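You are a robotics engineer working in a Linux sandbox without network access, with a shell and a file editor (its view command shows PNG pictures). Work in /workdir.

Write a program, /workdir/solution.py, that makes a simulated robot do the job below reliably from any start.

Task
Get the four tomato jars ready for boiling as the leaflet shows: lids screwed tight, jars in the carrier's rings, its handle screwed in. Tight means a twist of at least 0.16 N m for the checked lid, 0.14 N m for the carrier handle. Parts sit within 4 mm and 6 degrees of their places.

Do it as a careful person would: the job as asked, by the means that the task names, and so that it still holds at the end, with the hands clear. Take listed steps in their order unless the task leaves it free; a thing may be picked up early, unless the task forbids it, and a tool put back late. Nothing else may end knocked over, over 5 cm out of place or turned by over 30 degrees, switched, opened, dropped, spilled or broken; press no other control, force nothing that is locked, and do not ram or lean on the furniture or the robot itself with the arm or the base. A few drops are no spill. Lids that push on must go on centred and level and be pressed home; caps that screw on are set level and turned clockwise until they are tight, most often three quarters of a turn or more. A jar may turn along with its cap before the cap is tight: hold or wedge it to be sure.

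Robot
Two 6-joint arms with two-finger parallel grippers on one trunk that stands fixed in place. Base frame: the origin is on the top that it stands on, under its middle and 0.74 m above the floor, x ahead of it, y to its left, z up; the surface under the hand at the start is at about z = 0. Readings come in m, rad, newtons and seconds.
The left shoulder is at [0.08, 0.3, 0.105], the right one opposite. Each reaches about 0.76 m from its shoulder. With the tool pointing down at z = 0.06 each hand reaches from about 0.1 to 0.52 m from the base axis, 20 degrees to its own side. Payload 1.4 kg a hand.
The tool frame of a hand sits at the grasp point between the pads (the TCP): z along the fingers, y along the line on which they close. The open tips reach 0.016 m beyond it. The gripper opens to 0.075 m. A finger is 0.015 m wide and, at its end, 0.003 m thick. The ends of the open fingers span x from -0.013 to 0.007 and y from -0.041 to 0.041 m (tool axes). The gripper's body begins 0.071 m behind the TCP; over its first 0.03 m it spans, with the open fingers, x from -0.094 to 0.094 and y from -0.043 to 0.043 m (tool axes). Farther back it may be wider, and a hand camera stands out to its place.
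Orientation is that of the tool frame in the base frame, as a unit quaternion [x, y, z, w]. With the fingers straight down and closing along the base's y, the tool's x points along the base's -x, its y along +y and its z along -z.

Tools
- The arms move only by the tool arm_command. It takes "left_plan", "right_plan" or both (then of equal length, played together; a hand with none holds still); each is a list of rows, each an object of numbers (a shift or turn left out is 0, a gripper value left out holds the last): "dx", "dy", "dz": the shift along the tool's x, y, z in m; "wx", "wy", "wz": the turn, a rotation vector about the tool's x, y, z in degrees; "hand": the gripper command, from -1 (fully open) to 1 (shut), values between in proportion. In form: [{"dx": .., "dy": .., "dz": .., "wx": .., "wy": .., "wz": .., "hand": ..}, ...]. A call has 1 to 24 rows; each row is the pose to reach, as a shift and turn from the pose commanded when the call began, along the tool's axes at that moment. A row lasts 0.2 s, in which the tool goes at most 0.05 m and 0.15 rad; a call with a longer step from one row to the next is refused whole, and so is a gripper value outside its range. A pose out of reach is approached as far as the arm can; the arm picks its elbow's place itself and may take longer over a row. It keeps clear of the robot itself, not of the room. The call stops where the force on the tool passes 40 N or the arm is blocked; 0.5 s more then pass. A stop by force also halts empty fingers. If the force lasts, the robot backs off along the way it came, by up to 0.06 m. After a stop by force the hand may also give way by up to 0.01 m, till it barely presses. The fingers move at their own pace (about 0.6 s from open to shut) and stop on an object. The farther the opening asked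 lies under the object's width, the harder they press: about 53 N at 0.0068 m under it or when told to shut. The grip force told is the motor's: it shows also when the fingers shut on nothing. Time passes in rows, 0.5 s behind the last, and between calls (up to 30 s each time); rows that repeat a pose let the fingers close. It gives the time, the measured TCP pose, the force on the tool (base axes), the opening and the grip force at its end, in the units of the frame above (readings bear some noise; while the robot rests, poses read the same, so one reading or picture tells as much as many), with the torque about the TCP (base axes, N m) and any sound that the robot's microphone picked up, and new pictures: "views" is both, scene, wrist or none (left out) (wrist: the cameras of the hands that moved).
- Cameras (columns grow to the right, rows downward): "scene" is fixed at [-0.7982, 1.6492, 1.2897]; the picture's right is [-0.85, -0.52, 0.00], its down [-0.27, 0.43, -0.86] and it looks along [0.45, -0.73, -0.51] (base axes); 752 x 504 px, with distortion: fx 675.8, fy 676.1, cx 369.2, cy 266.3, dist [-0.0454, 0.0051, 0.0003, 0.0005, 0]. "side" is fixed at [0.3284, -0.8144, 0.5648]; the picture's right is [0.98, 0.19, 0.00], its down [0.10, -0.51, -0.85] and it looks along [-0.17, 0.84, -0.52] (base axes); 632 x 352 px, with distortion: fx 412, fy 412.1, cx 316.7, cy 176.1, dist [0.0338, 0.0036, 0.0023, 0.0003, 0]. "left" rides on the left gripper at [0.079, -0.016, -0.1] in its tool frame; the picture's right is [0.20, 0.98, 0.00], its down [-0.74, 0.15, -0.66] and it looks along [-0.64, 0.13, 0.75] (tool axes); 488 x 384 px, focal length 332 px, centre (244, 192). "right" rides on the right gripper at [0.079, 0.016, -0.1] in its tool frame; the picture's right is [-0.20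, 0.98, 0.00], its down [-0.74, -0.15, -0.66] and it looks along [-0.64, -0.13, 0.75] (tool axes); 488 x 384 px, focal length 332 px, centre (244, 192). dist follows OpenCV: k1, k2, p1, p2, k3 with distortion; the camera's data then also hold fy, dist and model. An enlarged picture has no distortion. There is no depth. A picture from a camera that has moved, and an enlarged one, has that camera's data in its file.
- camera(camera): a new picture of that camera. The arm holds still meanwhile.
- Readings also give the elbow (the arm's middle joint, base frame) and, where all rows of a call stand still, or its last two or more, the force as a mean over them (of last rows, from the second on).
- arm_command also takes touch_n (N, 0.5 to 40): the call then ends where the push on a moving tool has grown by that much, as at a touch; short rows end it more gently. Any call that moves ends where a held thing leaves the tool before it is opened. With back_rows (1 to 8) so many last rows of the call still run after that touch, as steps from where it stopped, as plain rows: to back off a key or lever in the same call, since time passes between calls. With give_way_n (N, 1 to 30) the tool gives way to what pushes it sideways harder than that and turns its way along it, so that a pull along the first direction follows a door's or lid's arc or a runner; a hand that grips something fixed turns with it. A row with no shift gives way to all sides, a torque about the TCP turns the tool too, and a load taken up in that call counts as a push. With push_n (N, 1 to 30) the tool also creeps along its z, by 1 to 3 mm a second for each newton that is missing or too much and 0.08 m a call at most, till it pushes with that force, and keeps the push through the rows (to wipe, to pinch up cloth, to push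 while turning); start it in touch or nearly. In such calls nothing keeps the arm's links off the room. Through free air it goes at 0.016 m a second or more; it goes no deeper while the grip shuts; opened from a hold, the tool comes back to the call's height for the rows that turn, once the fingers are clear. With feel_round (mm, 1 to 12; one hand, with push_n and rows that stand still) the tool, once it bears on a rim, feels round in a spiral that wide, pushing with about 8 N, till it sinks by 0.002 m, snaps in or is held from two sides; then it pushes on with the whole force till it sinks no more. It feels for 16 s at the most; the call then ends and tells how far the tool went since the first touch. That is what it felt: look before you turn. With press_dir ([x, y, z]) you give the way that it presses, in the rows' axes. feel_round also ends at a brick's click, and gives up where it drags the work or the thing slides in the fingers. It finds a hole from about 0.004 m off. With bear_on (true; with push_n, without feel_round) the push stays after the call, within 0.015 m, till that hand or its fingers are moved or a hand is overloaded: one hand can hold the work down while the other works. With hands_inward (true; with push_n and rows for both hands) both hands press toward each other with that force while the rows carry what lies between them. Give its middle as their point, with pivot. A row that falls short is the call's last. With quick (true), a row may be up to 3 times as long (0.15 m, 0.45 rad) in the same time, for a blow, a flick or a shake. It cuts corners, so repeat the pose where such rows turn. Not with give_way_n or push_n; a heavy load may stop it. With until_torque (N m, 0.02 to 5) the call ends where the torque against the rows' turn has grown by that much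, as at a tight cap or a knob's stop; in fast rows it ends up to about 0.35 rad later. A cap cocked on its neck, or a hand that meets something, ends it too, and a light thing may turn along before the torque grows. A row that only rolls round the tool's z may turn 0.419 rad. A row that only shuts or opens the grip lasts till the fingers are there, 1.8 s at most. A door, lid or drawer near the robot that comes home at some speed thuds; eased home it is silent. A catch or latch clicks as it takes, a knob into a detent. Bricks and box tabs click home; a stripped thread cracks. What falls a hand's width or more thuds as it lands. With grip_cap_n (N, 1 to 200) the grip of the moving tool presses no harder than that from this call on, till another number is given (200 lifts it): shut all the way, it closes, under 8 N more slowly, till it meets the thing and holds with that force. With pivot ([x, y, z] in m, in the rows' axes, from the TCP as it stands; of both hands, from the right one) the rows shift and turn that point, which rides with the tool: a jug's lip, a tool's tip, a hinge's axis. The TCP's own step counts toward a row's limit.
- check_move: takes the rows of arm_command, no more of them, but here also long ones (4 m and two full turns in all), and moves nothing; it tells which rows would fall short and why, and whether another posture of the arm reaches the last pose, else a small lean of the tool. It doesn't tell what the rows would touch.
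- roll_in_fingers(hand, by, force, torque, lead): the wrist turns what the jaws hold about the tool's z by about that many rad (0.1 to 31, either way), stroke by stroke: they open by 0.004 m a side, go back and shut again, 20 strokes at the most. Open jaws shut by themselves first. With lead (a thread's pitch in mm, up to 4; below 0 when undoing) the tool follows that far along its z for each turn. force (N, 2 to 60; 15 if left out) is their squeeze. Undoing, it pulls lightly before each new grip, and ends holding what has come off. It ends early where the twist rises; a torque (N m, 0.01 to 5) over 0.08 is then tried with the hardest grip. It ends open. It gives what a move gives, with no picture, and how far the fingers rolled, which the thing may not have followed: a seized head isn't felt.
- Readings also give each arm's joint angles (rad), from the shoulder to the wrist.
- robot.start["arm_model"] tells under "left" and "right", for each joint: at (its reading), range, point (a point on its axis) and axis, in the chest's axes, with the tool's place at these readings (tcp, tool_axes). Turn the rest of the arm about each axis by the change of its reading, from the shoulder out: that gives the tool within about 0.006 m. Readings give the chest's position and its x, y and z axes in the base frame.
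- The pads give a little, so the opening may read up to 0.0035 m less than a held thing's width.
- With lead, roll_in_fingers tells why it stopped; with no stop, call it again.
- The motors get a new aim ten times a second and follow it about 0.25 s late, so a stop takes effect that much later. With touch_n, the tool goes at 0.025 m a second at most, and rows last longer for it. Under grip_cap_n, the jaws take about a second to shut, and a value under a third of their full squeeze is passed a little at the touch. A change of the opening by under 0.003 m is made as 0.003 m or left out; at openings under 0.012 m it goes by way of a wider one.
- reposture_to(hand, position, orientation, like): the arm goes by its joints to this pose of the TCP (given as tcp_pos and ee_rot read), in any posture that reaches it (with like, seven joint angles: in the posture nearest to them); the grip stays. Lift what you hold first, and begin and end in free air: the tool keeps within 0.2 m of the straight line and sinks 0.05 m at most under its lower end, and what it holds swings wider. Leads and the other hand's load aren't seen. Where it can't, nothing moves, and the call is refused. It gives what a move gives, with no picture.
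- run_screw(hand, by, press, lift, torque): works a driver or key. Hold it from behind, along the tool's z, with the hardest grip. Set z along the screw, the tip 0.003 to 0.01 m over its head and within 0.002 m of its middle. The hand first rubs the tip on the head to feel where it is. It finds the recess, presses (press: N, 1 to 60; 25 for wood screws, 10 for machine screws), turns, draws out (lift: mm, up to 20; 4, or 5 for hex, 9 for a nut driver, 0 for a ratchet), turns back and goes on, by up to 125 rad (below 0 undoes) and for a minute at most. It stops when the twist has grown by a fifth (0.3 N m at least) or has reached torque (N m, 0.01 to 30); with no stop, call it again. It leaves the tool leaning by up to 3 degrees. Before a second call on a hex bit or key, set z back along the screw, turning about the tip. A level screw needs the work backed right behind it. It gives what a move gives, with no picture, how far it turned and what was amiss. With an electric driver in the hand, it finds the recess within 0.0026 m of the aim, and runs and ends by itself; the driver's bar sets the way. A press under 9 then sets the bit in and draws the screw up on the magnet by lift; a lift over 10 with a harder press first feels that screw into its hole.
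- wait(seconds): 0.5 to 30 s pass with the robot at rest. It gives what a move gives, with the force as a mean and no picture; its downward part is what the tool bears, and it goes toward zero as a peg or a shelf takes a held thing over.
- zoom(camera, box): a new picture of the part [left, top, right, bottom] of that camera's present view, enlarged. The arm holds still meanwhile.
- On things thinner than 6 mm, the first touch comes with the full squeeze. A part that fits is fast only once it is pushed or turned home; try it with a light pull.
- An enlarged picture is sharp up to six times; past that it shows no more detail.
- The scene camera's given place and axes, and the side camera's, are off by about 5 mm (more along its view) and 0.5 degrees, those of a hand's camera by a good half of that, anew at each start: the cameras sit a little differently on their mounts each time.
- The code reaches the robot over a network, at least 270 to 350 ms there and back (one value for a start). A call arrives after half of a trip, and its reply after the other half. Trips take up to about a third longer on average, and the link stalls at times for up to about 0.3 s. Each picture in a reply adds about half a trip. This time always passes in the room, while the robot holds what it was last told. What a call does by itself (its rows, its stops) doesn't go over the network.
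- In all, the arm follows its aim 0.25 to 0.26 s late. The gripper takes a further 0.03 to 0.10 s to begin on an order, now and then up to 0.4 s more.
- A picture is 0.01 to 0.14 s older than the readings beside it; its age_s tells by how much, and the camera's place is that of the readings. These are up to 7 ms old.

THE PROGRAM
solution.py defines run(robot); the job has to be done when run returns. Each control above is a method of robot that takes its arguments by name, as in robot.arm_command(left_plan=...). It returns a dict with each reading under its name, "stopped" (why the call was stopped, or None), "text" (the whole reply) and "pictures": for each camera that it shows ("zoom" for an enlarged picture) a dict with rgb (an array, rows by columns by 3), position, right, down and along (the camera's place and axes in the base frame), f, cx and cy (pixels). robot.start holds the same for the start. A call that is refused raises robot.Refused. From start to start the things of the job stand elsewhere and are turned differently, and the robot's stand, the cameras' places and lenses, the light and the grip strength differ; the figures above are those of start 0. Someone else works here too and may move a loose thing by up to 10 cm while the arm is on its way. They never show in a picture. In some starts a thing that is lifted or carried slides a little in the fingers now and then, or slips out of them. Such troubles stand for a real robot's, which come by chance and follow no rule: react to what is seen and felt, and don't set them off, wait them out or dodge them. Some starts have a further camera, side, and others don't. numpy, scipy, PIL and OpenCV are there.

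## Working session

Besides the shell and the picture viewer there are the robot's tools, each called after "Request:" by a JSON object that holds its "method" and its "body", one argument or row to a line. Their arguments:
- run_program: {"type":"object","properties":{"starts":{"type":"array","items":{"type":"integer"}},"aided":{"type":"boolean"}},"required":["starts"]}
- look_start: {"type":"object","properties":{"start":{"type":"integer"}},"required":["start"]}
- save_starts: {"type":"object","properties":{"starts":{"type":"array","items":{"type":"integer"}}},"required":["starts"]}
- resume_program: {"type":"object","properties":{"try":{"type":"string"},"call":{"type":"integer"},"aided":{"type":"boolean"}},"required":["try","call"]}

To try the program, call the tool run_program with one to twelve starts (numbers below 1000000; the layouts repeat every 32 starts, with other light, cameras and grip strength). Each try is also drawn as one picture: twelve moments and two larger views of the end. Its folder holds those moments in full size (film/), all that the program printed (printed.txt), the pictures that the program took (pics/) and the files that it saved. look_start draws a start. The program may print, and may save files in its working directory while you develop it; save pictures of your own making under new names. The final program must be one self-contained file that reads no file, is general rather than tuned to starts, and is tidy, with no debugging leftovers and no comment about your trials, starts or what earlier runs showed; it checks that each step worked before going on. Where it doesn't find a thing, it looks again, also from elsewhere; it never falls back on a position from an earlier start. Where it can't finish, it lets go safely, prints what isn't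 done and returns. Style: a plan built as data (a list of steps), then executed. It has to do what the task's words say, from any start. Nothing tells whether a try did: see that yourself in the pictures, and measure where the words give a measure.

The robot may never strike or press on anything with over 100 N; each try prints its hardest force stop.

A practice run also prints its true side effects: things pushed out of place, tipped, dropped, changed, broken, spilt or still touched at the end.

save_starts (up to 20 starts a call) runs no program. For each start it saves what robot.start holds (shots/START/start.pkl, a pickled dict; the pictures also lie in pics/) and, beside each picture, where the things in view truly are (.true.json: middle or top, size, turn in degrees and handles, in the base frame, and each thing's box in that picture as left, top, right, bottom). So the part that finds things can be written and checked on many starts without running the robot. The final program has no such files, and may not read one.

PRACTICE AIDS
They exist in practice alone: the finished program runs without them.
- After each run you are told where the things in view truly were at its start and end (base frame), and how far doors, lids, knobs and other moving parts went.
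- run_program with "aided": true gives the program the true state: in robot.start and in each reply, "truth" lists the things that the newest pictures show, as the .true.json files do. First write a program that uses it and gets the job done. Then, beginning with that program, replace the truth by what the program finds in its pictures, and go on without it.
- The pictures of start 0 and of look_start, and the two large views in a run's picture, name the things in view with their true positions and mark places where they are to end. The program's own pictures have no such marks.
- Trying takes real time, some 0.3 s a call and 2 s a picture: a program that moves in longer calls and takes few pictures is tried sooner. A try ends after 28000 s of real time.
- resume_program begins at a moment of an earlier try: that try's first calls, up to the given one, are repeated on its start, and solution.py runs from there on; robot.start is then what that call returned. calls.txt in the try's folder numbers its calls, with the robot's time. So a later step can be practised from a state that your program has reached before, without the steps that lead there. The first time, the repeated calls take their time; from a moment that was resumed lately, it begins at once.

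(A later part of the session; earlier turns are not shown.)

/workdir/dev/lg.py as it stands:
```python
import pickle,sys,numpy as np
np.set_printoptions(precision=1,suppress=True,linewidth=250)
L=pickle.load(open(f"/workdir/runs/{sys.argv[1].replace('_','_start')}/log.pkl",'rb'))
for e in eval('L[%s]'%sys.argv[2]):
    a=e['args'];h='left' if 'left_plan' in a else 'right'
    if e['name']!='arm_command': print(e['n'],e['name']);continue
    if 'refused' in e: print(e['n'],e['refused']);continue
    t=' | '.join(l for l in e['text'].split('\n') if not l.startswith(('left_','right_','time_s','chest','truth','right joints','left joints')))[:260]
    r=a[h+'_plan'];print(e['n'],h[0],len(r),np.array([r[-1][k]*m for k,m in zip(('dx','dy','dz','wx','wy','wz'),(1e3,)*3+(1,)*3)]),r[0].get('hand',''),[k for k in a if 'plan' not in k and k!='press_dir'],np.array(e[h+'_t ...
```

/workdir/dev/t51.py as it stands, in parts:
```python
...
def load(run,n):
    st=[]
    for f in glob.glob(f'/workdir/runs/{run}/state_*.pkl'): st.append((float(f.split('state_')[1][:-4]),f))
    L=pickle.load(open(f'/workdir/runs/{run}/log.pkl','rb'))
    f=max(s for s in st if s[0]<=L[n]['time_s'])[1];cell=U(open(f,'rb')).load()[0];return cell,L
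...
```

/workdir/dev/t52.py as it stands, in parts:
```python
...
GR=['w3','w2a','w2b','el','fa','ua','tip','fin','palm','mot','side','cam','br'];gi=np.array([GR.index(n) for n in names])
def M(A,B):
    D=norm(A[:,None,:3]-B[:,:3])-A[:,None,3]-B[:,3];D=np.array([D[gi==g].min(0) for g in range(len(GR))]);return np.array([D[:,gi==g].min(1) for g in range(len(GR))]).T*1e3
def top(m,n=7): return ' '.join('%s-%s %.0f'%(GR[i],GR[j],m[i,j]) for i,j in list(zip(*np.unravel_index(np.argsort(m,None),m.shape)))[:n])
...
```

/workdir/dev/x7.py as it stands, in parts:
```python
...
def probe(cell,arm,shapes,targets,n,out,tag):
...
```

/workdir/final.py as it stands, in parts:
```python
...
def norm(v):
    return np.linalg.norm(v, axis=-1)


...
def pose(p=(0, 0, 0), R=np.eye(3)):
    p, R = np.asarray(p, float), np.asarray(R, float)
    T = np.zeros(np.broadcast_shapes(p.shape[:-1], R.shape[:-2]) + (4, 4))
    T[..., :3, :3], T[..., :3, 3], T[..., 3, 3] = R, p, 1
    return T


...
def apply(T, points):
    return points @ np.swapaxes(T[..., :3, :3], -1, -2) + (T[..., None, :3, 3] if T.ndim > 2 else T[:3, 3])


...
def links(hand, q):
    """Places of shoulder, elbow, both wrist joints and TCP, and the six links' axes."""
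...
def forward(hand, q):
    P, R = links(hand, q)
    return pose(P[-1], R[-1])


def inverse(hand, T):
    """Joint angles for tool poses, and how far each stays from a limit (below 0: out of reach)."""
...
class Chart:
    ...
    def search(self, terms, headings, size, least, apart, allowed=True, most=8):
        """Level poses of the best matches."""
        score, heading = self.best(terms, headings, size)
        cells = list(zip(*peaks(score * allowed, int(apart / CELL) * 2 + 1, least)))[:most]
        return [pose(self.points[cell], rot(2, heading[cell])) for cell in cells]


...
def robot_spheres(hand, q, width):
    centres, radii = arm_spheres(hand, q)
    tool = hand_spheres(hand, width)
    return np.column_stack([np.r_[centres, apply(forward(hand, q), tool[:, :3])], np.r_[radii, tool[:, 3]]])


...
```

```bash
cd /workdir/dev; cat > t53.py <<'E'
exec(open('t52.py').read().split('E,F=[],[]')[0])
out=[]
for d in sorted(glob.glob('/workdir/runs/02[3456]_start*')):
    L=pickle.load(open(d+'/log.pkl','rb'))
    for e in L:
        if e['name']!='arm_command' or 'refused' in e: continue
        if norm(np.array(e['left_tcp_pos'])-e['right_tcp_pos'])>.2: continue
        q=[inverse(h,pose(e[h+'_tcp_pos'],Rotation.from_quat(e[h+'_ee_rot']).as_matrix()))[0] for h in SIDE]
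        out.append((d.split('/')[-1],e['n'],'other arm' in e['text'],M(*[robot_spheres(h,x,e[h+'_width']) for h,x in zip(SIDE,q)]),q,e['left_elbow'],e['right_elbow']))
F=np.array([o[3] for o in out if not o[2]]);print(len(F),GR);print(F.min(0))
np.set_printoptions(precision=2)
for o in out:
    if o[2]: print(o[0],o[1],top(o[3],6),o[4])
E
python3 t53.py | cut -c1-220; python3 lg.py 026_22 398:406 | cut -c1-290
```

```text
1270 ['w3', 'w2a', 'w2b', 'el', 'fa', 'ua', 'tip', 'fin', 'palm', 'mot', 'side', 'cam', 'br']
[[112.  38.  61.  43.  16.  39.  89.  79.  92. 111. 119.   8.  38.]
 [ 81. 113. 127.  93.  83.  55.  92.  61.  63.  88. 123.  77.  95.]
 [ 55. 131. 133.  81.  78.  58.  93.  74.  81. 107.  99.  93. 116.]
 [ 51.  93. 104. 155. 106. 166. 182. 118. 121. 108. 138.  51.  82.]
 [ 50. 104. 121. 100. 109.  80. 117.  83.  84. 108. 107.  47.  75.]
 [ 39.  64.  79. 186.  98. 201.  83. 105. 131.  77. 131.  63.  95.]
 [ 66.  72.  81. 114.  75.  94.  -5.  -4.   9.  44.  48.  15.  22.]
 [ 48.  51.  58.  56.  60.  65.  -1.  -0.  13.  46.  43.  -2.   3.]
 [ 58.  60.  65.  61.  70.  72.   4.   6.  40.  73.  61.  -5.  17.]
 [ 92.  81.  97.  92.  83. 102.  35.  36.  64. 102.  85.  23.  51.]
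 [ 93.  93. 106.  87.  99.  95.  70.  70.  73. 103.  77.  16.  46.]
 [ 17.  24.  52.  85.  47.  87.  38.  -7.   1.  23.  16.   3.  -3.]
 [ 48.  60.  69. 108.  79. 106.  42.  17.  14.  47.  54.  11.  35.]]
026_start22 399 fin-cam 13 palm-cam 22 tip-fin 32 tip-tip 33 fin-br 42 w3-fa 44 [array([ 1.16,  0.36,  1.34,  1.5 ,  1.51, -1.32]), array([0.46, 0.53, 1.99, 1.06, 0.46, 1.03])]
026_start22 400 fin-cam 12 palm-cam 21 tip-fin 30 tip-tip 32 fin-br 41 w3-fa 43 [array([ 1.16,  0.37,  1.34,  1.5 ,  1.51, -1.32]), array([0.46, 0.53, 1.99, 1.06, 0.46, 1.03])]
026_start22 401 fin-cam 12 palm-cam 21 tip-fin 30 tip-tip 32 fin-br 41 w3-fa 43 [array([ 1.16,  0.37,  1.34,  1.5 ,  1.51, -1.32]), array([0.46, 0.53, 1.99, 1.06, 0.46, 1.03])]
026_start22 402 fin-cam 12 palm-cam 21 tip-fin 30 tip-tip 32 fin-br 41 w3-fa 43 [array([ 1.16,  0.37,  1.34,  1.5 ,  1.51, -1.32]), array([0.46, 0.53, 1.99, 1.06, 0.46, 1.03])]
026_start22 403 fin-cam 10 palm-cam 17 tip-fin 27 tip-tip 29 fin-br 37 w3-fa 42 [array([ 1.16,  0.37,  1.34,  1.48,  1.52, -1.33]), array([0.46, 0.53, 1.99, 1.06, 0.46, 1.03])]
026_start22 405 fin-cam 9 palm-cam 12 tip-fin 19 tip-tip 22 fin-br 32 w3-fa 37 [array([ 1.15,  0.39,  1.35,  1.46,  1.52, -1.32]), array([0.46, 0.53, 1.99, 1.06, 0.46, 1.03])]
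026_start22 406 fin-cam 9 palm-cam 12 tip-fin 19 tip-tip 22 fin-br 32 w3-fa 37 [array([ 1.15,  0.39,  1.35,  1.46,  1.52, -1.32]), array([0.46, 0.53, 1.99, 1.06, 0.46, 1.03])]
026_start29 775 tip-cam 16 fin-cam 20 tip-br 22 fin-br 40 w3-el 48 w3-fa 49 [array([ 1.08,  0.13,  1.49,  1.3 ,  1.72, -1.31]), array([0.62, 0.82, 1.32, 1.31, 0.7 , 1.14])]
026_start29 776 tip-cam 16 fin-cam 20 tip-br 22 fin-br 40 w3-el 48 w3-fa 49 [array([ 1.08,  0.13,  1.49,  1.3 ,  1.72, -1.31]), array([0.62, 0.82, 1.32, 1.31, 0.7 , 1.14])]
026_start29 777 tip-cam 16 fin-cam 20 tip-br 22 fin-br 40 w3-el 48 w3-fa 49 [array([ 1.08,  0.13,  1.49,  1.3 ,  1.72, -1.31]), array([0.62, 0.82, 1.32, 1.31, 0.7 , 1.14])]
026_start29 778 tip-cam 16 fin-cam 20 tip-br 22 fin-br 40 w3-el 48 w3-fa 49 [array([ 1.08,  0.13,  1.49,  1.3 ,  1.72, -1.31]), array([0.62, 0.82, 1.32, 1.31, 0.7 , 1.14])]
026_start29 779 tip-cam 16 fin-cam 20 tip-br 22 fin-br 40 w3-el 48 w3-fa 49 [array([ 1.08,  0.13,  1.49,  1.3 ,  1.72, -1.31]), array([0.62, 0.82, 1.32, 1.31, 0.7 , 1.14])]
026_start29 780 tip-cam 16 fin-cam 20 tip-br 22 fin-br 40 w3-el 48 w3-fa 49 [array([ 1.09,  0.13,  1.49,  1.3 ,  1.72, -1.31]), array([0.62, 0.82, 1.32, 1.31, 0.7 , 1.14])]
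026_start29 850 tip-fin 0 tip-tip 4 cam-cam 12 br-cam 15 palm-cam 25 fin-fin 29 [array([0.64, 0.06, 1.86, 1.12, 1.39, 1.98]), array([0.6 , 0.4 , 2.06, 0.34, 0.57, 1.94])]
026_start8 361 tip-tip 3 tip-fin 4 palm-cam 20 cam-cam 21 br-cam 21 fin-cam 25 [array([0.43, 0.27, 1.62, 1.19, 1.43, 1.79]), array([0.56, 0.72, 1.52, 0.62, 0.57, 1.9 ])]
398 l 24 [ 215.8 -302.8  -25.    49.7    3.9  161.9] -0.7600000000000002 [] [274.   68.3 169.9] [-3.6, 4.5, -3.5] 0.03 0.066 
399 l 5 [-84.5   7.1  47.1   3.8   3.5  22.7] -0.7600000000000002 [] [225.3   1.9 137.3] [-2.2, 5.5, -3.0] 0.05 0.066 left hand out of reach, approached as far as the arm can: row 4 (row 4: the arm would meet the other arm; short by 0.006 m and 0.017 rad)
400 l 1 [ 7.3 19.6  7.3 -1.   1.6 -0.8]  [] [226.7   1.5 136.5] [-2.8, 3.2, -1.5] 0.03 0.066 left hand out of reach, approached as far as the arm can: row 1 (row 1: the arm would meet the other arm; short by 0.02 m and 0.035 rad)
401 l 1 [ 6.4 18.3  6.6 -1.   1.6 -0.8]  [] [226.7   1.5 136.5] [-2.7, 3.8, -2.1] 0.03 0.066 left hand out of reach, approached as far as the arm can: row 1 (row 1: the arm would meet the other arm; short by 0.02 m and 0.035 rad)
402 l 1 [ 6.4 18.3  6.6 -1.   1.6 -0.8]  [] [226.7   1.5 136.5] [-3.5, 3.7, -1.5] 0.03 0.066 left hand out of reach, approached as far as the arm can: row 1 (row 1: the arm would meet the other arm; short by 0.02 m and 0.035 rad)
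403 l 8 [ 7.  20.3 31.5 -1.   1.6 -0.8]  ['touch_n'] [229.2  -0.9 133.6] [0.6, -0.1, 0.8] -0.01 0.066 left hand out of reach, approached as far as the arm can: row 2 (row 2: the arm would meet the other arm; short by 0.005 m and 0.0 rad)
404 l 3 [ 1.6  4.1  7.3 -0.2  0.3 -0.2]  [] [231.4  -2.9 126.6] [-0.8, 0.5, 2.4] 0.06 0.066 
405 l 6 [ 4.5 12.3 21.8 -0.5  1.  -0.6]  ['touch_n'] [231.9  -3.5 125.7] [-0.7, -0.3, 1.8] 0.05 0.066 left hand out of reach, approached as far as the arm can: row 2 (row 2: the arm would meet the other arm; short by 0.007 m and 0.0 rad)
```

```bash
cd /workdir/dev; cat > t54.py <<'E'
import io,contextlib as cl
with cl.redirect_stdout(io.StringIO()): exec(open('t52.py').read())
print(GR);print('mover cam',F.min(0)[11]);print('other cam',F.min(0)[:,11]);print('n other cam<10',(F[:,:,11].min(1)<10).sum(),(F[:,:,11].min(1)<-10).sum(),'mover',(F[:,11].min(1)<10).sum())
with cl.redirect_stdout(io.StringIO()): exec(open('t53.py').read())
np.set_printoptions(precision=0)
for o in out:
    if o[2] and o[1] in(399,405,775,850,361):
        T=[forward(h,x) for h,x in zip(SIDE,o[4])];print(o[0],o[1],top(o[3],16));print('   left tcp in right tool',apply(inv(T[1]),T[0][:3,3])*1e3,'left cam',apply(inv(T[1])@T[0],np.array([.087,-.017,-.109]))*1e3)
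E
python3 t54.py; python3 lg.py 026_8 360:363 | cut -c1-400; python3 - <<'E'
import pickle
for r,n in(('29',850),('8',361)):
    L=pickle.load(open(f'/workdir/runs/026_start{r}/log.pkl','rb'));print([l for l in L[n]['text'].split('\n') if 'other arm' in l])
E
```

```text
['w3', 'w2a', 'w2b', 'el', 'fa', 'ua', 'tip', 'fin', 'palm', 'mot', 'side', 'cam', 'br']
mover cam [-16.  -3.  -9. 100.  22.  77.   6. -28. -34. -26. -34. -24.  -7.]
other cam [-20.  18.   9. 145.  41. 160. -17. -29. -33. -44. -34. -24. -17.]
n other cam<10 1924 884 mover 463
026_start22 399 fin-cam 13 palm-cam 22 tip-fin 32 tip-tip 33 fin-br 42 w3-fa 44 w3-el 45 tip-cam 53 w3-cam 54 mot-cam 55 palm-br 56 tip-palm 56 fin-fin 61 w3-ua 63 tip-br 64 fin-palm 66
   left tcp in right tool [68. 18.  1.] left cam [163. 115. -34.]
026_start22 405 fin-cam 9 palm-cam 12 tip-fin 19 tip-tip 22 fin-br 32 w3-fa 37 w3-cam 42 mot-cam 42 w3-el 43 palm-br 44 tip-palm 46 fin-fin 48 fin-palm 52 tip-cam 56 fin-tip 58 w3-ua 62
   left tcp in right tool [54. 19. -2.] left cam [150. 115. -36.]
026_start29 775 tip-cam 16 fin-cam 20 tip-br 22 fin-br 40 w3-el 48 w3-fa 49 palm-cam 50 fin-el 55 tip-palm 55 fin-fa 60 palm-el 60 fin-ua 65 tip-fin 66 w3-ua 69 palm-fa 69 tip-w2a 71
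   left tcp in right tool [ 89. -19. -79.] left cam [ 193.   68. -117.]
026_start29 850 tip-fin 0 tip-tip 4 cam-cam 12 br-cam 15 palm-cam 25 fin-fin 29 fin-cam 30 tip-palm 31 cam-br 35 fin-palm 39 fin-tip 40 w3-cam 45 cam-w2a 45 fin-br 46 br-br 48 palm-br 51
   left tcp in right tool [ 30.  -1. -16.] left cam [ 108.  -23. -131.]
026_start8 361 tip-tip 3 tip-fin 4 palm-cam 20 cam-cam 21 br-cam 21 fin-cam 25 fin-fin 31 tip-palm 34 cam-w2a 38 cam-br 38 fin-tip 40 fin-palm 40 fin-br 42 w3-cam 43 palm-br 46 br-br 48
   left tcp in right tool [ 29.  -6. -14.] left cam [  99.  -36. -132.]
360 l 1 [-0.9 -2.3  1.9  0.1  0.1 -0.1]  [] [366.9  92.2 128.3] [-2.2, 1.7, -0.4] -0.02 0.0661 
361 l 5 [ 0.2  1.1 25.  -0.   0.  -0. ]  ['touch_n'] [366.5  88.5 108.6] [-4.0, 1.6, -1.8] 0.01 0.0661 stopped in row 5 (left hand): the force on the tool changed by as much as was asked (hand on the other arm); the commanded pose now lies on the row's line, as far along as the tool got
362 l 2 [-0.9  0.6  4.3  0.  -0.1  0. ]  [] [365.9  88.8 107.5] [2.1, 0.7, 9.3] 0.07 0.0658 
["stopped in row 5 (left hand): the force on the tool changed by as much as was asked (hand on the other arm); the commanded pose now lies on the row's line, as far along as the tool got"]
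["stopped in row 5 (left hand): the force on the tool changed by as much as was asked (hand on the other arm); the commanded pose now lies on the row's line, as far along as the tool got"]
```

```bash
cd /workdir/dev; cat > t55.py <<'E'
import io,contextlib as cl
with cl.redirect_stdout(io.StringIO()): exec(open('t53.py').read())
np.set_printoptions(precision=0)
S=[]
for f in glob.glob('/workdir/runs/02[789]*/probe.pkl'):
    for o in pickle.load(open(f,'rb')):
        if 'qo' not in o: continue
        m=re.search(r'\(row (\d+): ([^;]*); short by ([\d.]+) m and ([\d.]+) rad',o['text']);h=o['hand']
        if not m and 'every' not in o['text']: continue
        k=int(m[1])-1 if m else len(o['qs'])
        S+=[('free',h,q,o['qor']) for q in o['qs'][max(k-1,0):k]]
        if m and 'other arm' in m[2] and k>9:
            S.pop();a,b=o['qs'][k-1:k+1];S.append(('EDGE',h,b+(a-b)*min(float(m[3])/norm((forward(h,a)-forward(h,b))[:3,3]),1),o['qor']))
for o in out:
    if o[1] not in(850,361): S+=[('EDGE*' if o[2] else 'free*','left',*o[4]),('EDGE*' if o[2] else 'free*','right',*o[4][::-1])]
seen=[]
for tag,h,q,qo in S:
    m=M(robot_spheres(h,q,.07),robot_spheres(OTHER[h],qo,.06))
    if m[0,3:6].min()<52 and not any(np.abs(q-x).max()<.1 for x in seen):
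        seen.append(q);P,R=links(h,q);Po,Ro=links(OTHER[h],qo);w=P[3]+R[3]@[-.055,0,0]
        print(tag,h[0],m[0,3:6],'min %.0f'%m.min(),'w3 in fa',(w-Po[1])@Ro[2]*1e3,'in ua',(w-Po[1])@Ro[1]*1e3,'elbow in link3',(Po[1]-P[3])@R[3]*1e3)
E
python3 t55.py | sort | head -70
```

```text
EDGE l [ 56. 107.   1.] min 1 w3 in fa [ 92.  79. -15.] in ua [-26.  79. -89.] elbow in link3 [-138.  -79.  -42.]
EDGE l [ 97.  11. 120.] min -21 w3 in fa [-55.  90. 186.] in ua [183.  90.  64.] elbow in link3 [-130. -195.   45.]
EDGE l [100.   7. 123.] min -20 w3 in fa [-48.  85. 194.] in ua [191.  85.  58.] elbow in link3 [-130. -202.   28.]
EDGE l [101.   5. 125.] min -15 w3 in fa [-58.  85. 194.] in ua [190.  85.  68.] elbow in link3 [-128. -204.   31.]
EDGE l [105.   2. 134.] min -7 w3 in fa [-97.  73. 193.] in ua [111.  73. 185.] elbow in link3 [ -64. -208.   93.]
EDGE l [105.  12. 129.] min -3 w3 in fa [-63.  92. 193.] in ua [190.  92.  72.] elbow in link3 [-127. -206.   47.]
EDGE l [11. 51. -4.] min -4 w3 in fa [42. 77. 28.] in ua [ 22.  77. -45.] elbow in link3 [-78. -87. -15.]
EDGE l [115.   9. 140.] min -15 w3 in fa [-70.  88. 205.] in ua [202.  88.  80.] elbow in link3 [-119. -221.   42.]
EDGE l [13. 28. 21.] min 13 w3 in fa [-9. 95. 65.] in ua [65. 95.  1.] elbow in link3 [ -51. -108.   39.]
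EDGE l [13. 37. 13.] min 13 w3 in fa [10. 94. 51.] in ua [ 50.  94. -16.] elbow in link3 [ -57. -105.   20.]
EDGE l [147.  24. 172.] min -23 w3 in fa [-76.  96. 236.] in ua [159.  96. 191.] elbow in link3 [ -52. -258.   67.]
EDGE l [148.  23. 174.] min -13 w3 in fa [-86.  93. 236.] in ua [154.  93. 198.] elbow in link3 [ -60. -257.   74.]
EDGE l [149.  26. 172.] min -20 w3 in fa [-57.  98. 240.] in ua [237.  98.  69.] elbow in link3 [-113. -258.   27.]
EDGE l [162.  51. 179.] min -13 w3 in fa [ -5. 108. 251.] in ua [210. 108. 138.] elbow in link3 [ -91. -270.  -14.]
EDGE l [165.  28. 192.] min -21 w3 in fa [-93.  86. 256.] in ua [167.  86. 215.] elbow in link3 [ -30. -276.   69.]
EDGE l [178.  45. 206.] min -24 w3 in fa [-119.   93.  259.] in ua [156.  93. 239.] elbow in link3 [  -7. -283.   87.]
EDGE l [22. 61. 11.] min 5 w3 in fa [30. 99. 17.] in ua [ 13.  99. -32.] elbow in link3 [-94. -96.  11.]
EDGE l [24. 38. 35.] min 24 w3 in fa [-35. 114.  48.] in ua [ 52. 114.  29.] elbow in link3 [ -68. -109.   67.]
EDGE l [28. 70. -6.] min -6 w3 in fa [67. 73. 29.] in ua [ 21.  73. -70.] elbow in link3 [-85. -93. -36.]
EDGE l [36. 66. 38.] min 36 w3 in fa [-40. 125. -13.] in ua [ -8. 125.  41.] elbow in link3 [-148.  -80.   48.]
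EDGE l [65. -2. 89.] min -16 w3 in fa [-54.  77. 157.] in ua [154.  77.  62.] elbow in link3 [-124. -161.   53.]
EDGE l [67.  1. 93.] min 1 w3 in fa [-74.  79. 153.] in ua [ 90.  79. 144.] elbow in link3 [-105. -162.   80.]
EDGE r [117.  10. 145.] min -9 w3 in fa [-94. -83. 203.] in ua [ 90. -83. 205.] elbow in link3 [-94. 218.  89.]
EDGE r [155.  25. 178.] min -20 w3 in fa [-57. -93. 250.] in ua [149. -93. 208.] elbow in link3 [-83. 268.  42.]
EDGE r [179.  34. 207.] min -22 w3 in fa [-103.  -78.  272.] in ua [135. -78. 257.] elbow in link3 [-32. 289.  80.]
EDGE r [196.  49. 211.] min -23 w3 in fa [-77. -88. 292.] in ua [ 281.  -88. -110.] elbow in link3 [-132.  305.   17.]
EDGE r [34. 68. 32.] min 32 w3 in fa [ -25. -123.  -14.] in ua [ -11. -123.   26.] elbow in link3 [-128.   82.   63.]
EDGE r [36. 60. 41.] min 36 w3 in fa [ -32. -130.   15.] in ua [  19. -130.   30.] elbow in link3 [-98. 105.  73.]
EDGE r [38. 59. 46.] min 28 w3 in fa [ -47. -131.   14.] in ua [  20. -131.   44.] elbow in link3 [-91. 100.  90.]
EDGE r [39. 75.  7.] min 5 w3 in fa [ 74. -78.  48.] in ua [ 38. -78. -79.] elbow in link3 [-59. 108. -47.]
EDGE r [42. 64. 50.] min 28 w3 in fa [ -64. -129.   -5.] in ua [   4. -129.   64.] elbow in link3 [-122.   80.  100.]
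EDGE r [54. 84. 33.] min 3 w3 in fa [  68. -103.   61.] in ua [  52. -103.  -75.] elbow in link3 [-45. 133. -35.]
EDGE r [64. -6. 89.] min -9 w3 in fa [-58. -74. 157.] in ua [ 79. -74. 147.] elbow in link3 [-125.  160.   53.]
EDGE* l [45. 44. 63.] min 11 w3 in fa [-58. 123.  80.] in ua [ 97. 123.  20.] elbow in link3 [-180.  -87.  -39.]
EDGE* l [48. 49. 69.] min 16 w3 in fa [-105.  119.   37.] in ua [  9. 119. 111.] elbow in link3 [-166.  -70.   96.]
free l [ 49. 108.  22.] min 22 w3 in fa [ 49.  76. -73.] in ua [-78.  76. -40.] elbow in link3 [-168.  -24.  -12.]
free l [ 63. 113.  37.] min 37 w3 in fa [ 64. 114. -34.] in ua [-42. 114. -59.] elbow in link3 [-144.  -90.  -48.]
free l [ 68. 129.  14.] min 14 w3 in fa [ 94.  49. -72.] in ua [-83.  49. -85.] elbow in link3 [-133.  -19. -100.]
free l [ 72. 129.  15.] min 15 w3 in fa [ 99.  73. -54.] in ua [-66.  73. -91.] elbow in link3 [-128.  -53. -100.]
free l [ 76. 138.  19.] min 19 w3 in fa [100.  39. -82.] in ua [-94.  39. -89.] elbow in link3 [-112.   -7. -122.]
free l [ 84.   0. 111.] min -13 w3 in fa [-79.  77. 173.] in ua [169.  77.  87.] elbow in link3 [-109. -187.   65.]
free l [ 84. 138.  16.] min 16 w3 in fa [115.  87. -35.] in ua [ -49.   87. -110.] elbow in link3 [-129.  -82. -100.]
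free l [ 99. 145.  -2.] min -2 w3 in fa [145.  82.  17.] in ua [  -1.   82. -146.] elbow in link3 [ -34. -113. -121.]
free l [103.  37. 129.] min -28 w3 in fa [-89. 113. 171.] in ua [166. 113.  98.] elbow in link3 [-143. -187.   86.]
free l [106.  46. 131.] min -10 w3 in fa [-86. 123. 167.] in ua [176. 123.  66.] elbow in link3 [ -63. -224.   20.]
free l [108.  43. 132.] min -7 w3 in fa [-77. 121. 175.] in ua [171. 121.  85.] elbow in link3 [-160. -188.   69.]
free l [112.  48. 138.] min -16 w3 in fa [-98. 121. 171.] in ua [166. 121. 107.] elbow in link3 [-106. -190.  122.]
free l [115.  17. 141.] min -15 w3 in fa [-75.  96. 200.] in ua [130.  96. 170.] elbow in link3 [ -61. -219.   85.]
free l [122.  42. 151.] min -11 w3 in fa [-114.  108.  187.] in ua [ 97. 108. 197.] elbow in link3 [ -58. -209.  127.]
free l [123.  28. 147.] min -15 w3 in fa [-70. 108. 204.] in ua [200. 108.  80.] elbow in link3 [-122. -221.   69.]
free l [124.  31. 146.] min -18 w3 in fa [-54. 111. 206.] in ua [203. 111.  64.] elbow in link3 [-144. -219.   40.]
free l [124.  46. 152.] min -10 w3 in fa [-113.  113.  187.] in ua [181. 113. 123.] elbow in link3 [-123. -214.  101.]
free l [126.  51. 153.] min -10 w3 in fa [-111.  119.  186.] in ua [ 98. 119. 193.] elbow in link3 [-106. -209.  122.]
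free l [130.  39. 151.] min -17 w3 in fa [-52. 119. 208.] in ua [148. 119. 155.] elbow in link3 [-107. -230.   67.]
free l [146.  37. 169.] min -21 w3 in fa [-61. 113. 230.] in ua [162. 113. 174.] elbow in link3 [ -84. -254.   63.]
free l [147.  45. 177.] min -19 w3 in fa [-132.  101.  214.] in ua [111. 101. 226.] elbow in link3 [ -34. -240.  125.]
free l [147.  47. 170.] min -10 w3 in fa [-67. 124. 224.] in ua [154. 124. 176.] elbow in link3 [-105. -251.   68.]
free l [147.  49. 175.] min -13 w3 in fa [-122.  113.  212.] in ua [206. 113. 132.] elbow in link3 [ -78. -246.  107.]
free l [152.  37. 177.] min -17 w3 in fa [-73. 110. 236.] in ua [232. 110.  85.] elbow in link3 [-115. -260.   47.]
free l [152.  40. 174.] min -8 w3 in fa [-51. 114. 237.] in ua [173. 114. 169.] elbow in link3 [ -95. -261.   44.]
free l [155.  28. 180.] min -21 w3 in fa [-79.  96. 244.] in ua [240.  96.  91.] elbow in link3 [-101. -268.   36.]
free l [159.  46. 186.] min -12 w3 in fa [-110.  111.  232.] in ua [138. 111. 217.] elbow in link3 [ -64. -260.  103.]
free l [163.  38. 187.] min -17 w3 in fa [-69. 106. 251.] in ua [176. 106. 192.] elbow in link3 [ -58. -275.   57.]
free l [171.  44. 192.] min -17 w3 in fa [-38. 104. 264.] in ua [203. 104. 173.] elbow in link3 [ -70. -285.   20.]
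free l [177.  52. 206.] min -21 w3 in fa [-126.  101.  253.] in ua [246. 101. 138.] elbow in link3 [ -56. -290.   76.]
free l [191.  48. 215.] min -13 w3 in fa [-61.  94. 288.] in ua [211.  94. 205.] elbow in link3 [ -34. -306.   35.]
free l [36. 74. 31.] min 31 w3 in fa [-21. 120. -29.] in ua [-26. 120.  24.] elbow in link3 [-155.  -70.   25.]
free l [45. 86. 40.] min 40 w3 in fa [-46. 109. -64.] in ua [-57. 109.  53.] elbow in link3 [-165.  -23.   74.]
free l [52. 67. 63.] min 52 w3 in fa [-67. 141.  19.] in ua [ 27. 141.  64.] elbow in link3 [ -93. -107.  109.]
free l [74. 20. 95.] min -5 w3 in fa [-37.  97. 157.] in ua [155.  97.  45.] elbow in link3 [-144. -156.   59.]
```

```bash
cd /workdir/dev; cat p3.py; cat p1.py; python3 t51.py 026_8:361,362
```

```text
from p1 import *
import h_plan
def lean(g): return f"{np.degrees(np.arctan2(g.T[0,2],-g.T[2,2])):.0f}"
info=[]
h_plan.trace=lambda *w:info.append(w)
for s in eval(sys.argv[1]):
    c=make(s,0);t0=time.time();out=[]
    for k,j in enumerate(c.loose(JAR)): j.T=ring_place(c,k,JAR_Z);j.seat=k
    for k,l in enumerate(sorted(c.loose(LID),key=lambda t:norm(t.at-c.carrier[:3,3]))):
        l.T=ring_place(c,k,LID_TIGHT_Z);l.seat=k
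        try: h,(a,g,T,ln)=plan_held_strokes(c,l,c.seated(JAR,k))
        except Trouble: out.append('NONE');continue
        q=lambda a,T:inverse(a.hand,T)[0];b=h[0]
        r1=Space(b,c.shapes(b)+[level(.012)],OPENING).route(PARK,q(b,backed(h[2],.03)),.022,c.rng) is None
        if r1: qq=q(b,backed(h[2],.03));print(qq,b.reach(backed(h[2],.03)[None])[1],links(b.hand,qq)[0][3],[Space(b,c.shapes(b)+[level(.012)],w).clearance(qq)*1e3 for w in (.075,.065)])
        b.read=forward(b.hand,b.read_joints(q(b,h[2])));b.width=.053
        r2=Space(a,c.shapes(a)+[level(.012)],OPENING).route(PARK,q(a,backed(T,.025)),.022,c.rng) is None
        b.read=forward(b.hand,b.read_joints(PARK));b.width=OPENING
        out.append(f"{a.hand[0]}{lean(g)}:{np.degrees(ln):.0f}/{lean(h[1])},{(h[2][2,3]+h[2][2,2]*TIP)*1e3:.0f}p{(-(h[1].T[0,3]+h[1].T[0,2]*TIP)*-np.sign(h[1].T[0,2])-.01*h[1].T[2,2])*1e3:.0f}({info[-1][1]:.1f}){'!h'*r1}{'!t'*r2}")
    print(s,*out,'%.0fs'%(time.time()-t0),flush=True)
"""offline: plan all moves for the 32 layouts"""
import sys,json,pickle,time;sys.path[:0]=['/workdir/src']
from j_main import *
np.set_printoptions(precision=2,suppress=True,linewidth=190)
class R: pass
JAR_Z,LID_SET_Z,LID_TIGHT_Z=.05,.091,.087
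def ring_place(c,k,z): return pose(apply(c.carrier,c.rings[k])+z*Z)
STAT=[];_route=Space.route
def route(s,a,b,*k):
    t=time.time();w=_route(s,a,b,*k);r=np.array([0.4,0.4,0.35,0.25,0.2,0.1])
    if w and len(w)>2: STAT.append((time.time()-t,len(w),(np.abs(np.diff(w,axis=0))@r).sum()-np.abs(a-b)@r))
    return w
Space.route=route
import atexit;atexit.register(lambda:STAT and print('routes',len(STAT),'mean',np.mean(STAT,0),'max',np.max(STAT,0)))
def make(s,seed=0):
    r=R();r.start=pickle.load(open(f'/workdir/shots/{s}/start.pkl','rb'));c=Cell(r);rng=np.random.default_rng(s+100*seed)
    th=json.load(open(f'/workdir/shots/{s}/pics/000_scene.true.json'))['things'];n=lambda k:[t for t in th if t['name']==k]
    flat=lambda t,d=0:pose([*t['centre'][:2],0],rot(2,rad(t['yaw']+d)))
    c.carrier=flat(n('jar carrier')[0]);lf=n('preserves leaflet');c.leaflet=pose([lf[0]['centre'][0]-.094,lf[0]['centre'][1],0]) if lf else pose([.5,.127,0])
    c.boards=[flat(t,90) for t in n('jar board')+n('lid board')];c.trivets=[pose([t['centre'][0]-.09,t['centre'][1],0]) for t in n('trivet base')];c.mapped=True
    for k,name in ((LID,'checked lid'),(JAR,'tomato jar'),(HANDLE,'carrier handle')):
        for t in sorted(n(name),key=lambda t:t['tilt']):
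            best=None
            for i in range(30):
                T=pose(t['centre'])@turn(2,rad(t['yaw']-90) if k is JAR and seed==0 else rng.uniform(0,6.28))@turn(1,rad(t['tilt']));P=apply(T,k.spheres[:,:3]);d=min((sh(P)-k.spheres[:,3]).min() for sh in c.obstacles()+c.supports()+[cylinder(pose(foot(h)),.04,-.2,0) for h in SIDE])
                if best is None or d>best[0]: best=d,T
                if d>-.002: break
            c.things.append(Thing(k,best[1]))
    for a in c.arms: a.read=forward(a.hand,a.read_joints(PARK))
    c.rings=RINGS[np.argsort(-norm(apply(c.carrier,RINGS)-foot('left')))];return c
def move(c,t,goal,rise,log):
    for i in range(5):
        cost,arm,g,pl=first_move(c,t,goal[None],rise)
        if np.isinf(cost): log.append('NOPLAN%s'%t.at);return
        log[-1]+=f"{arm.hand[0]}{np.degrees(np.arctan2(g.T[0,2],-g.T[2,2])):.0f}{'' if pl is None else '^' if pl[2,2]>.8 else '_'}"+(f'({cost:.1f})' if pl is None and cost>1.6 else '')
        A=best_hold(c,arm,t,t.T[None],g)[1];q=lambda T:inverse(arm.hand,T)[0]
        if Space(arm,c.shapes(arm)+[level(.012)]).route(PARK,q(backed(A,g.back)),.022,c.rng) is None: log[-1]+='!r0'
        arm.held=Held(t,g);P=goal if pl is None else pl;r=rise if pl is None else LIFT;B=best_hold(c,arm,t,P[None],g,r)[1];arm.width=g.width
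        if Space(arm,c.shapes(arm)+[level(.012)],g.width,g.carrying(t.kind)).route(q(room_above(c,arm,A,LIFT)),q(room_above(c,arm,B,r)),.022,c.rng) is None: log[-1]+='!r1'
        arm.held=None;arm.width=OPENING;t.T=P
        if pl is None: return
def strokes(c,t,G):
    try: a,g,T,l=plan_strokes(c,t,G);return f"/{a.hand[0]}{np.degrees(np.arctan2(g.T[0,2],-g.T[2,2])):.0f}:{np.degrees(l):.0f}"
    except Trouble: return '/NONE'
if __name__=='__main__':
  for s in eval(sys.argv[1]):
    c=make(s,int(sys.argv[2]));log=[];t0=time.time()
    for kind,z in ((JAR,JAR_Z),(LID,LID_SET_Z)):
        for k in range(4):
            g=ring_place(c,k,z);t=choose(c,kind,g);log.append('');move(c,t,g,LIFT,log);t.T=g;t.seat=k
            if kind is LID: t.T=ring_place(c,k,LID_TIGHT_Z);log[-1]+=strokes(c,t,LID_TURNS)
        log.append('|')
    t=c.loose(HANDLE)[0];g=pose(c.carrier[:3,3]+HANDLE_SET_Z*Z);log.append('');move(c,t,g,.095,log);t.T=g;t.seat=STUD;log[-1]+=strokes(c,t,KNOB_TURNS)
    print(s,' '.join(log),'%.0fs'%(time.time()-t0),flush=True)
026_8 | 361 | 0.8 tip-tip | 3.2 tip-tip | l jars 15.0 tip | r jars 22.7 tip
026_8 | 362 | 0.3 tip-tip | 2.5 tip-tip | l jars 14.5 tip | r jars 22.7 tip
```

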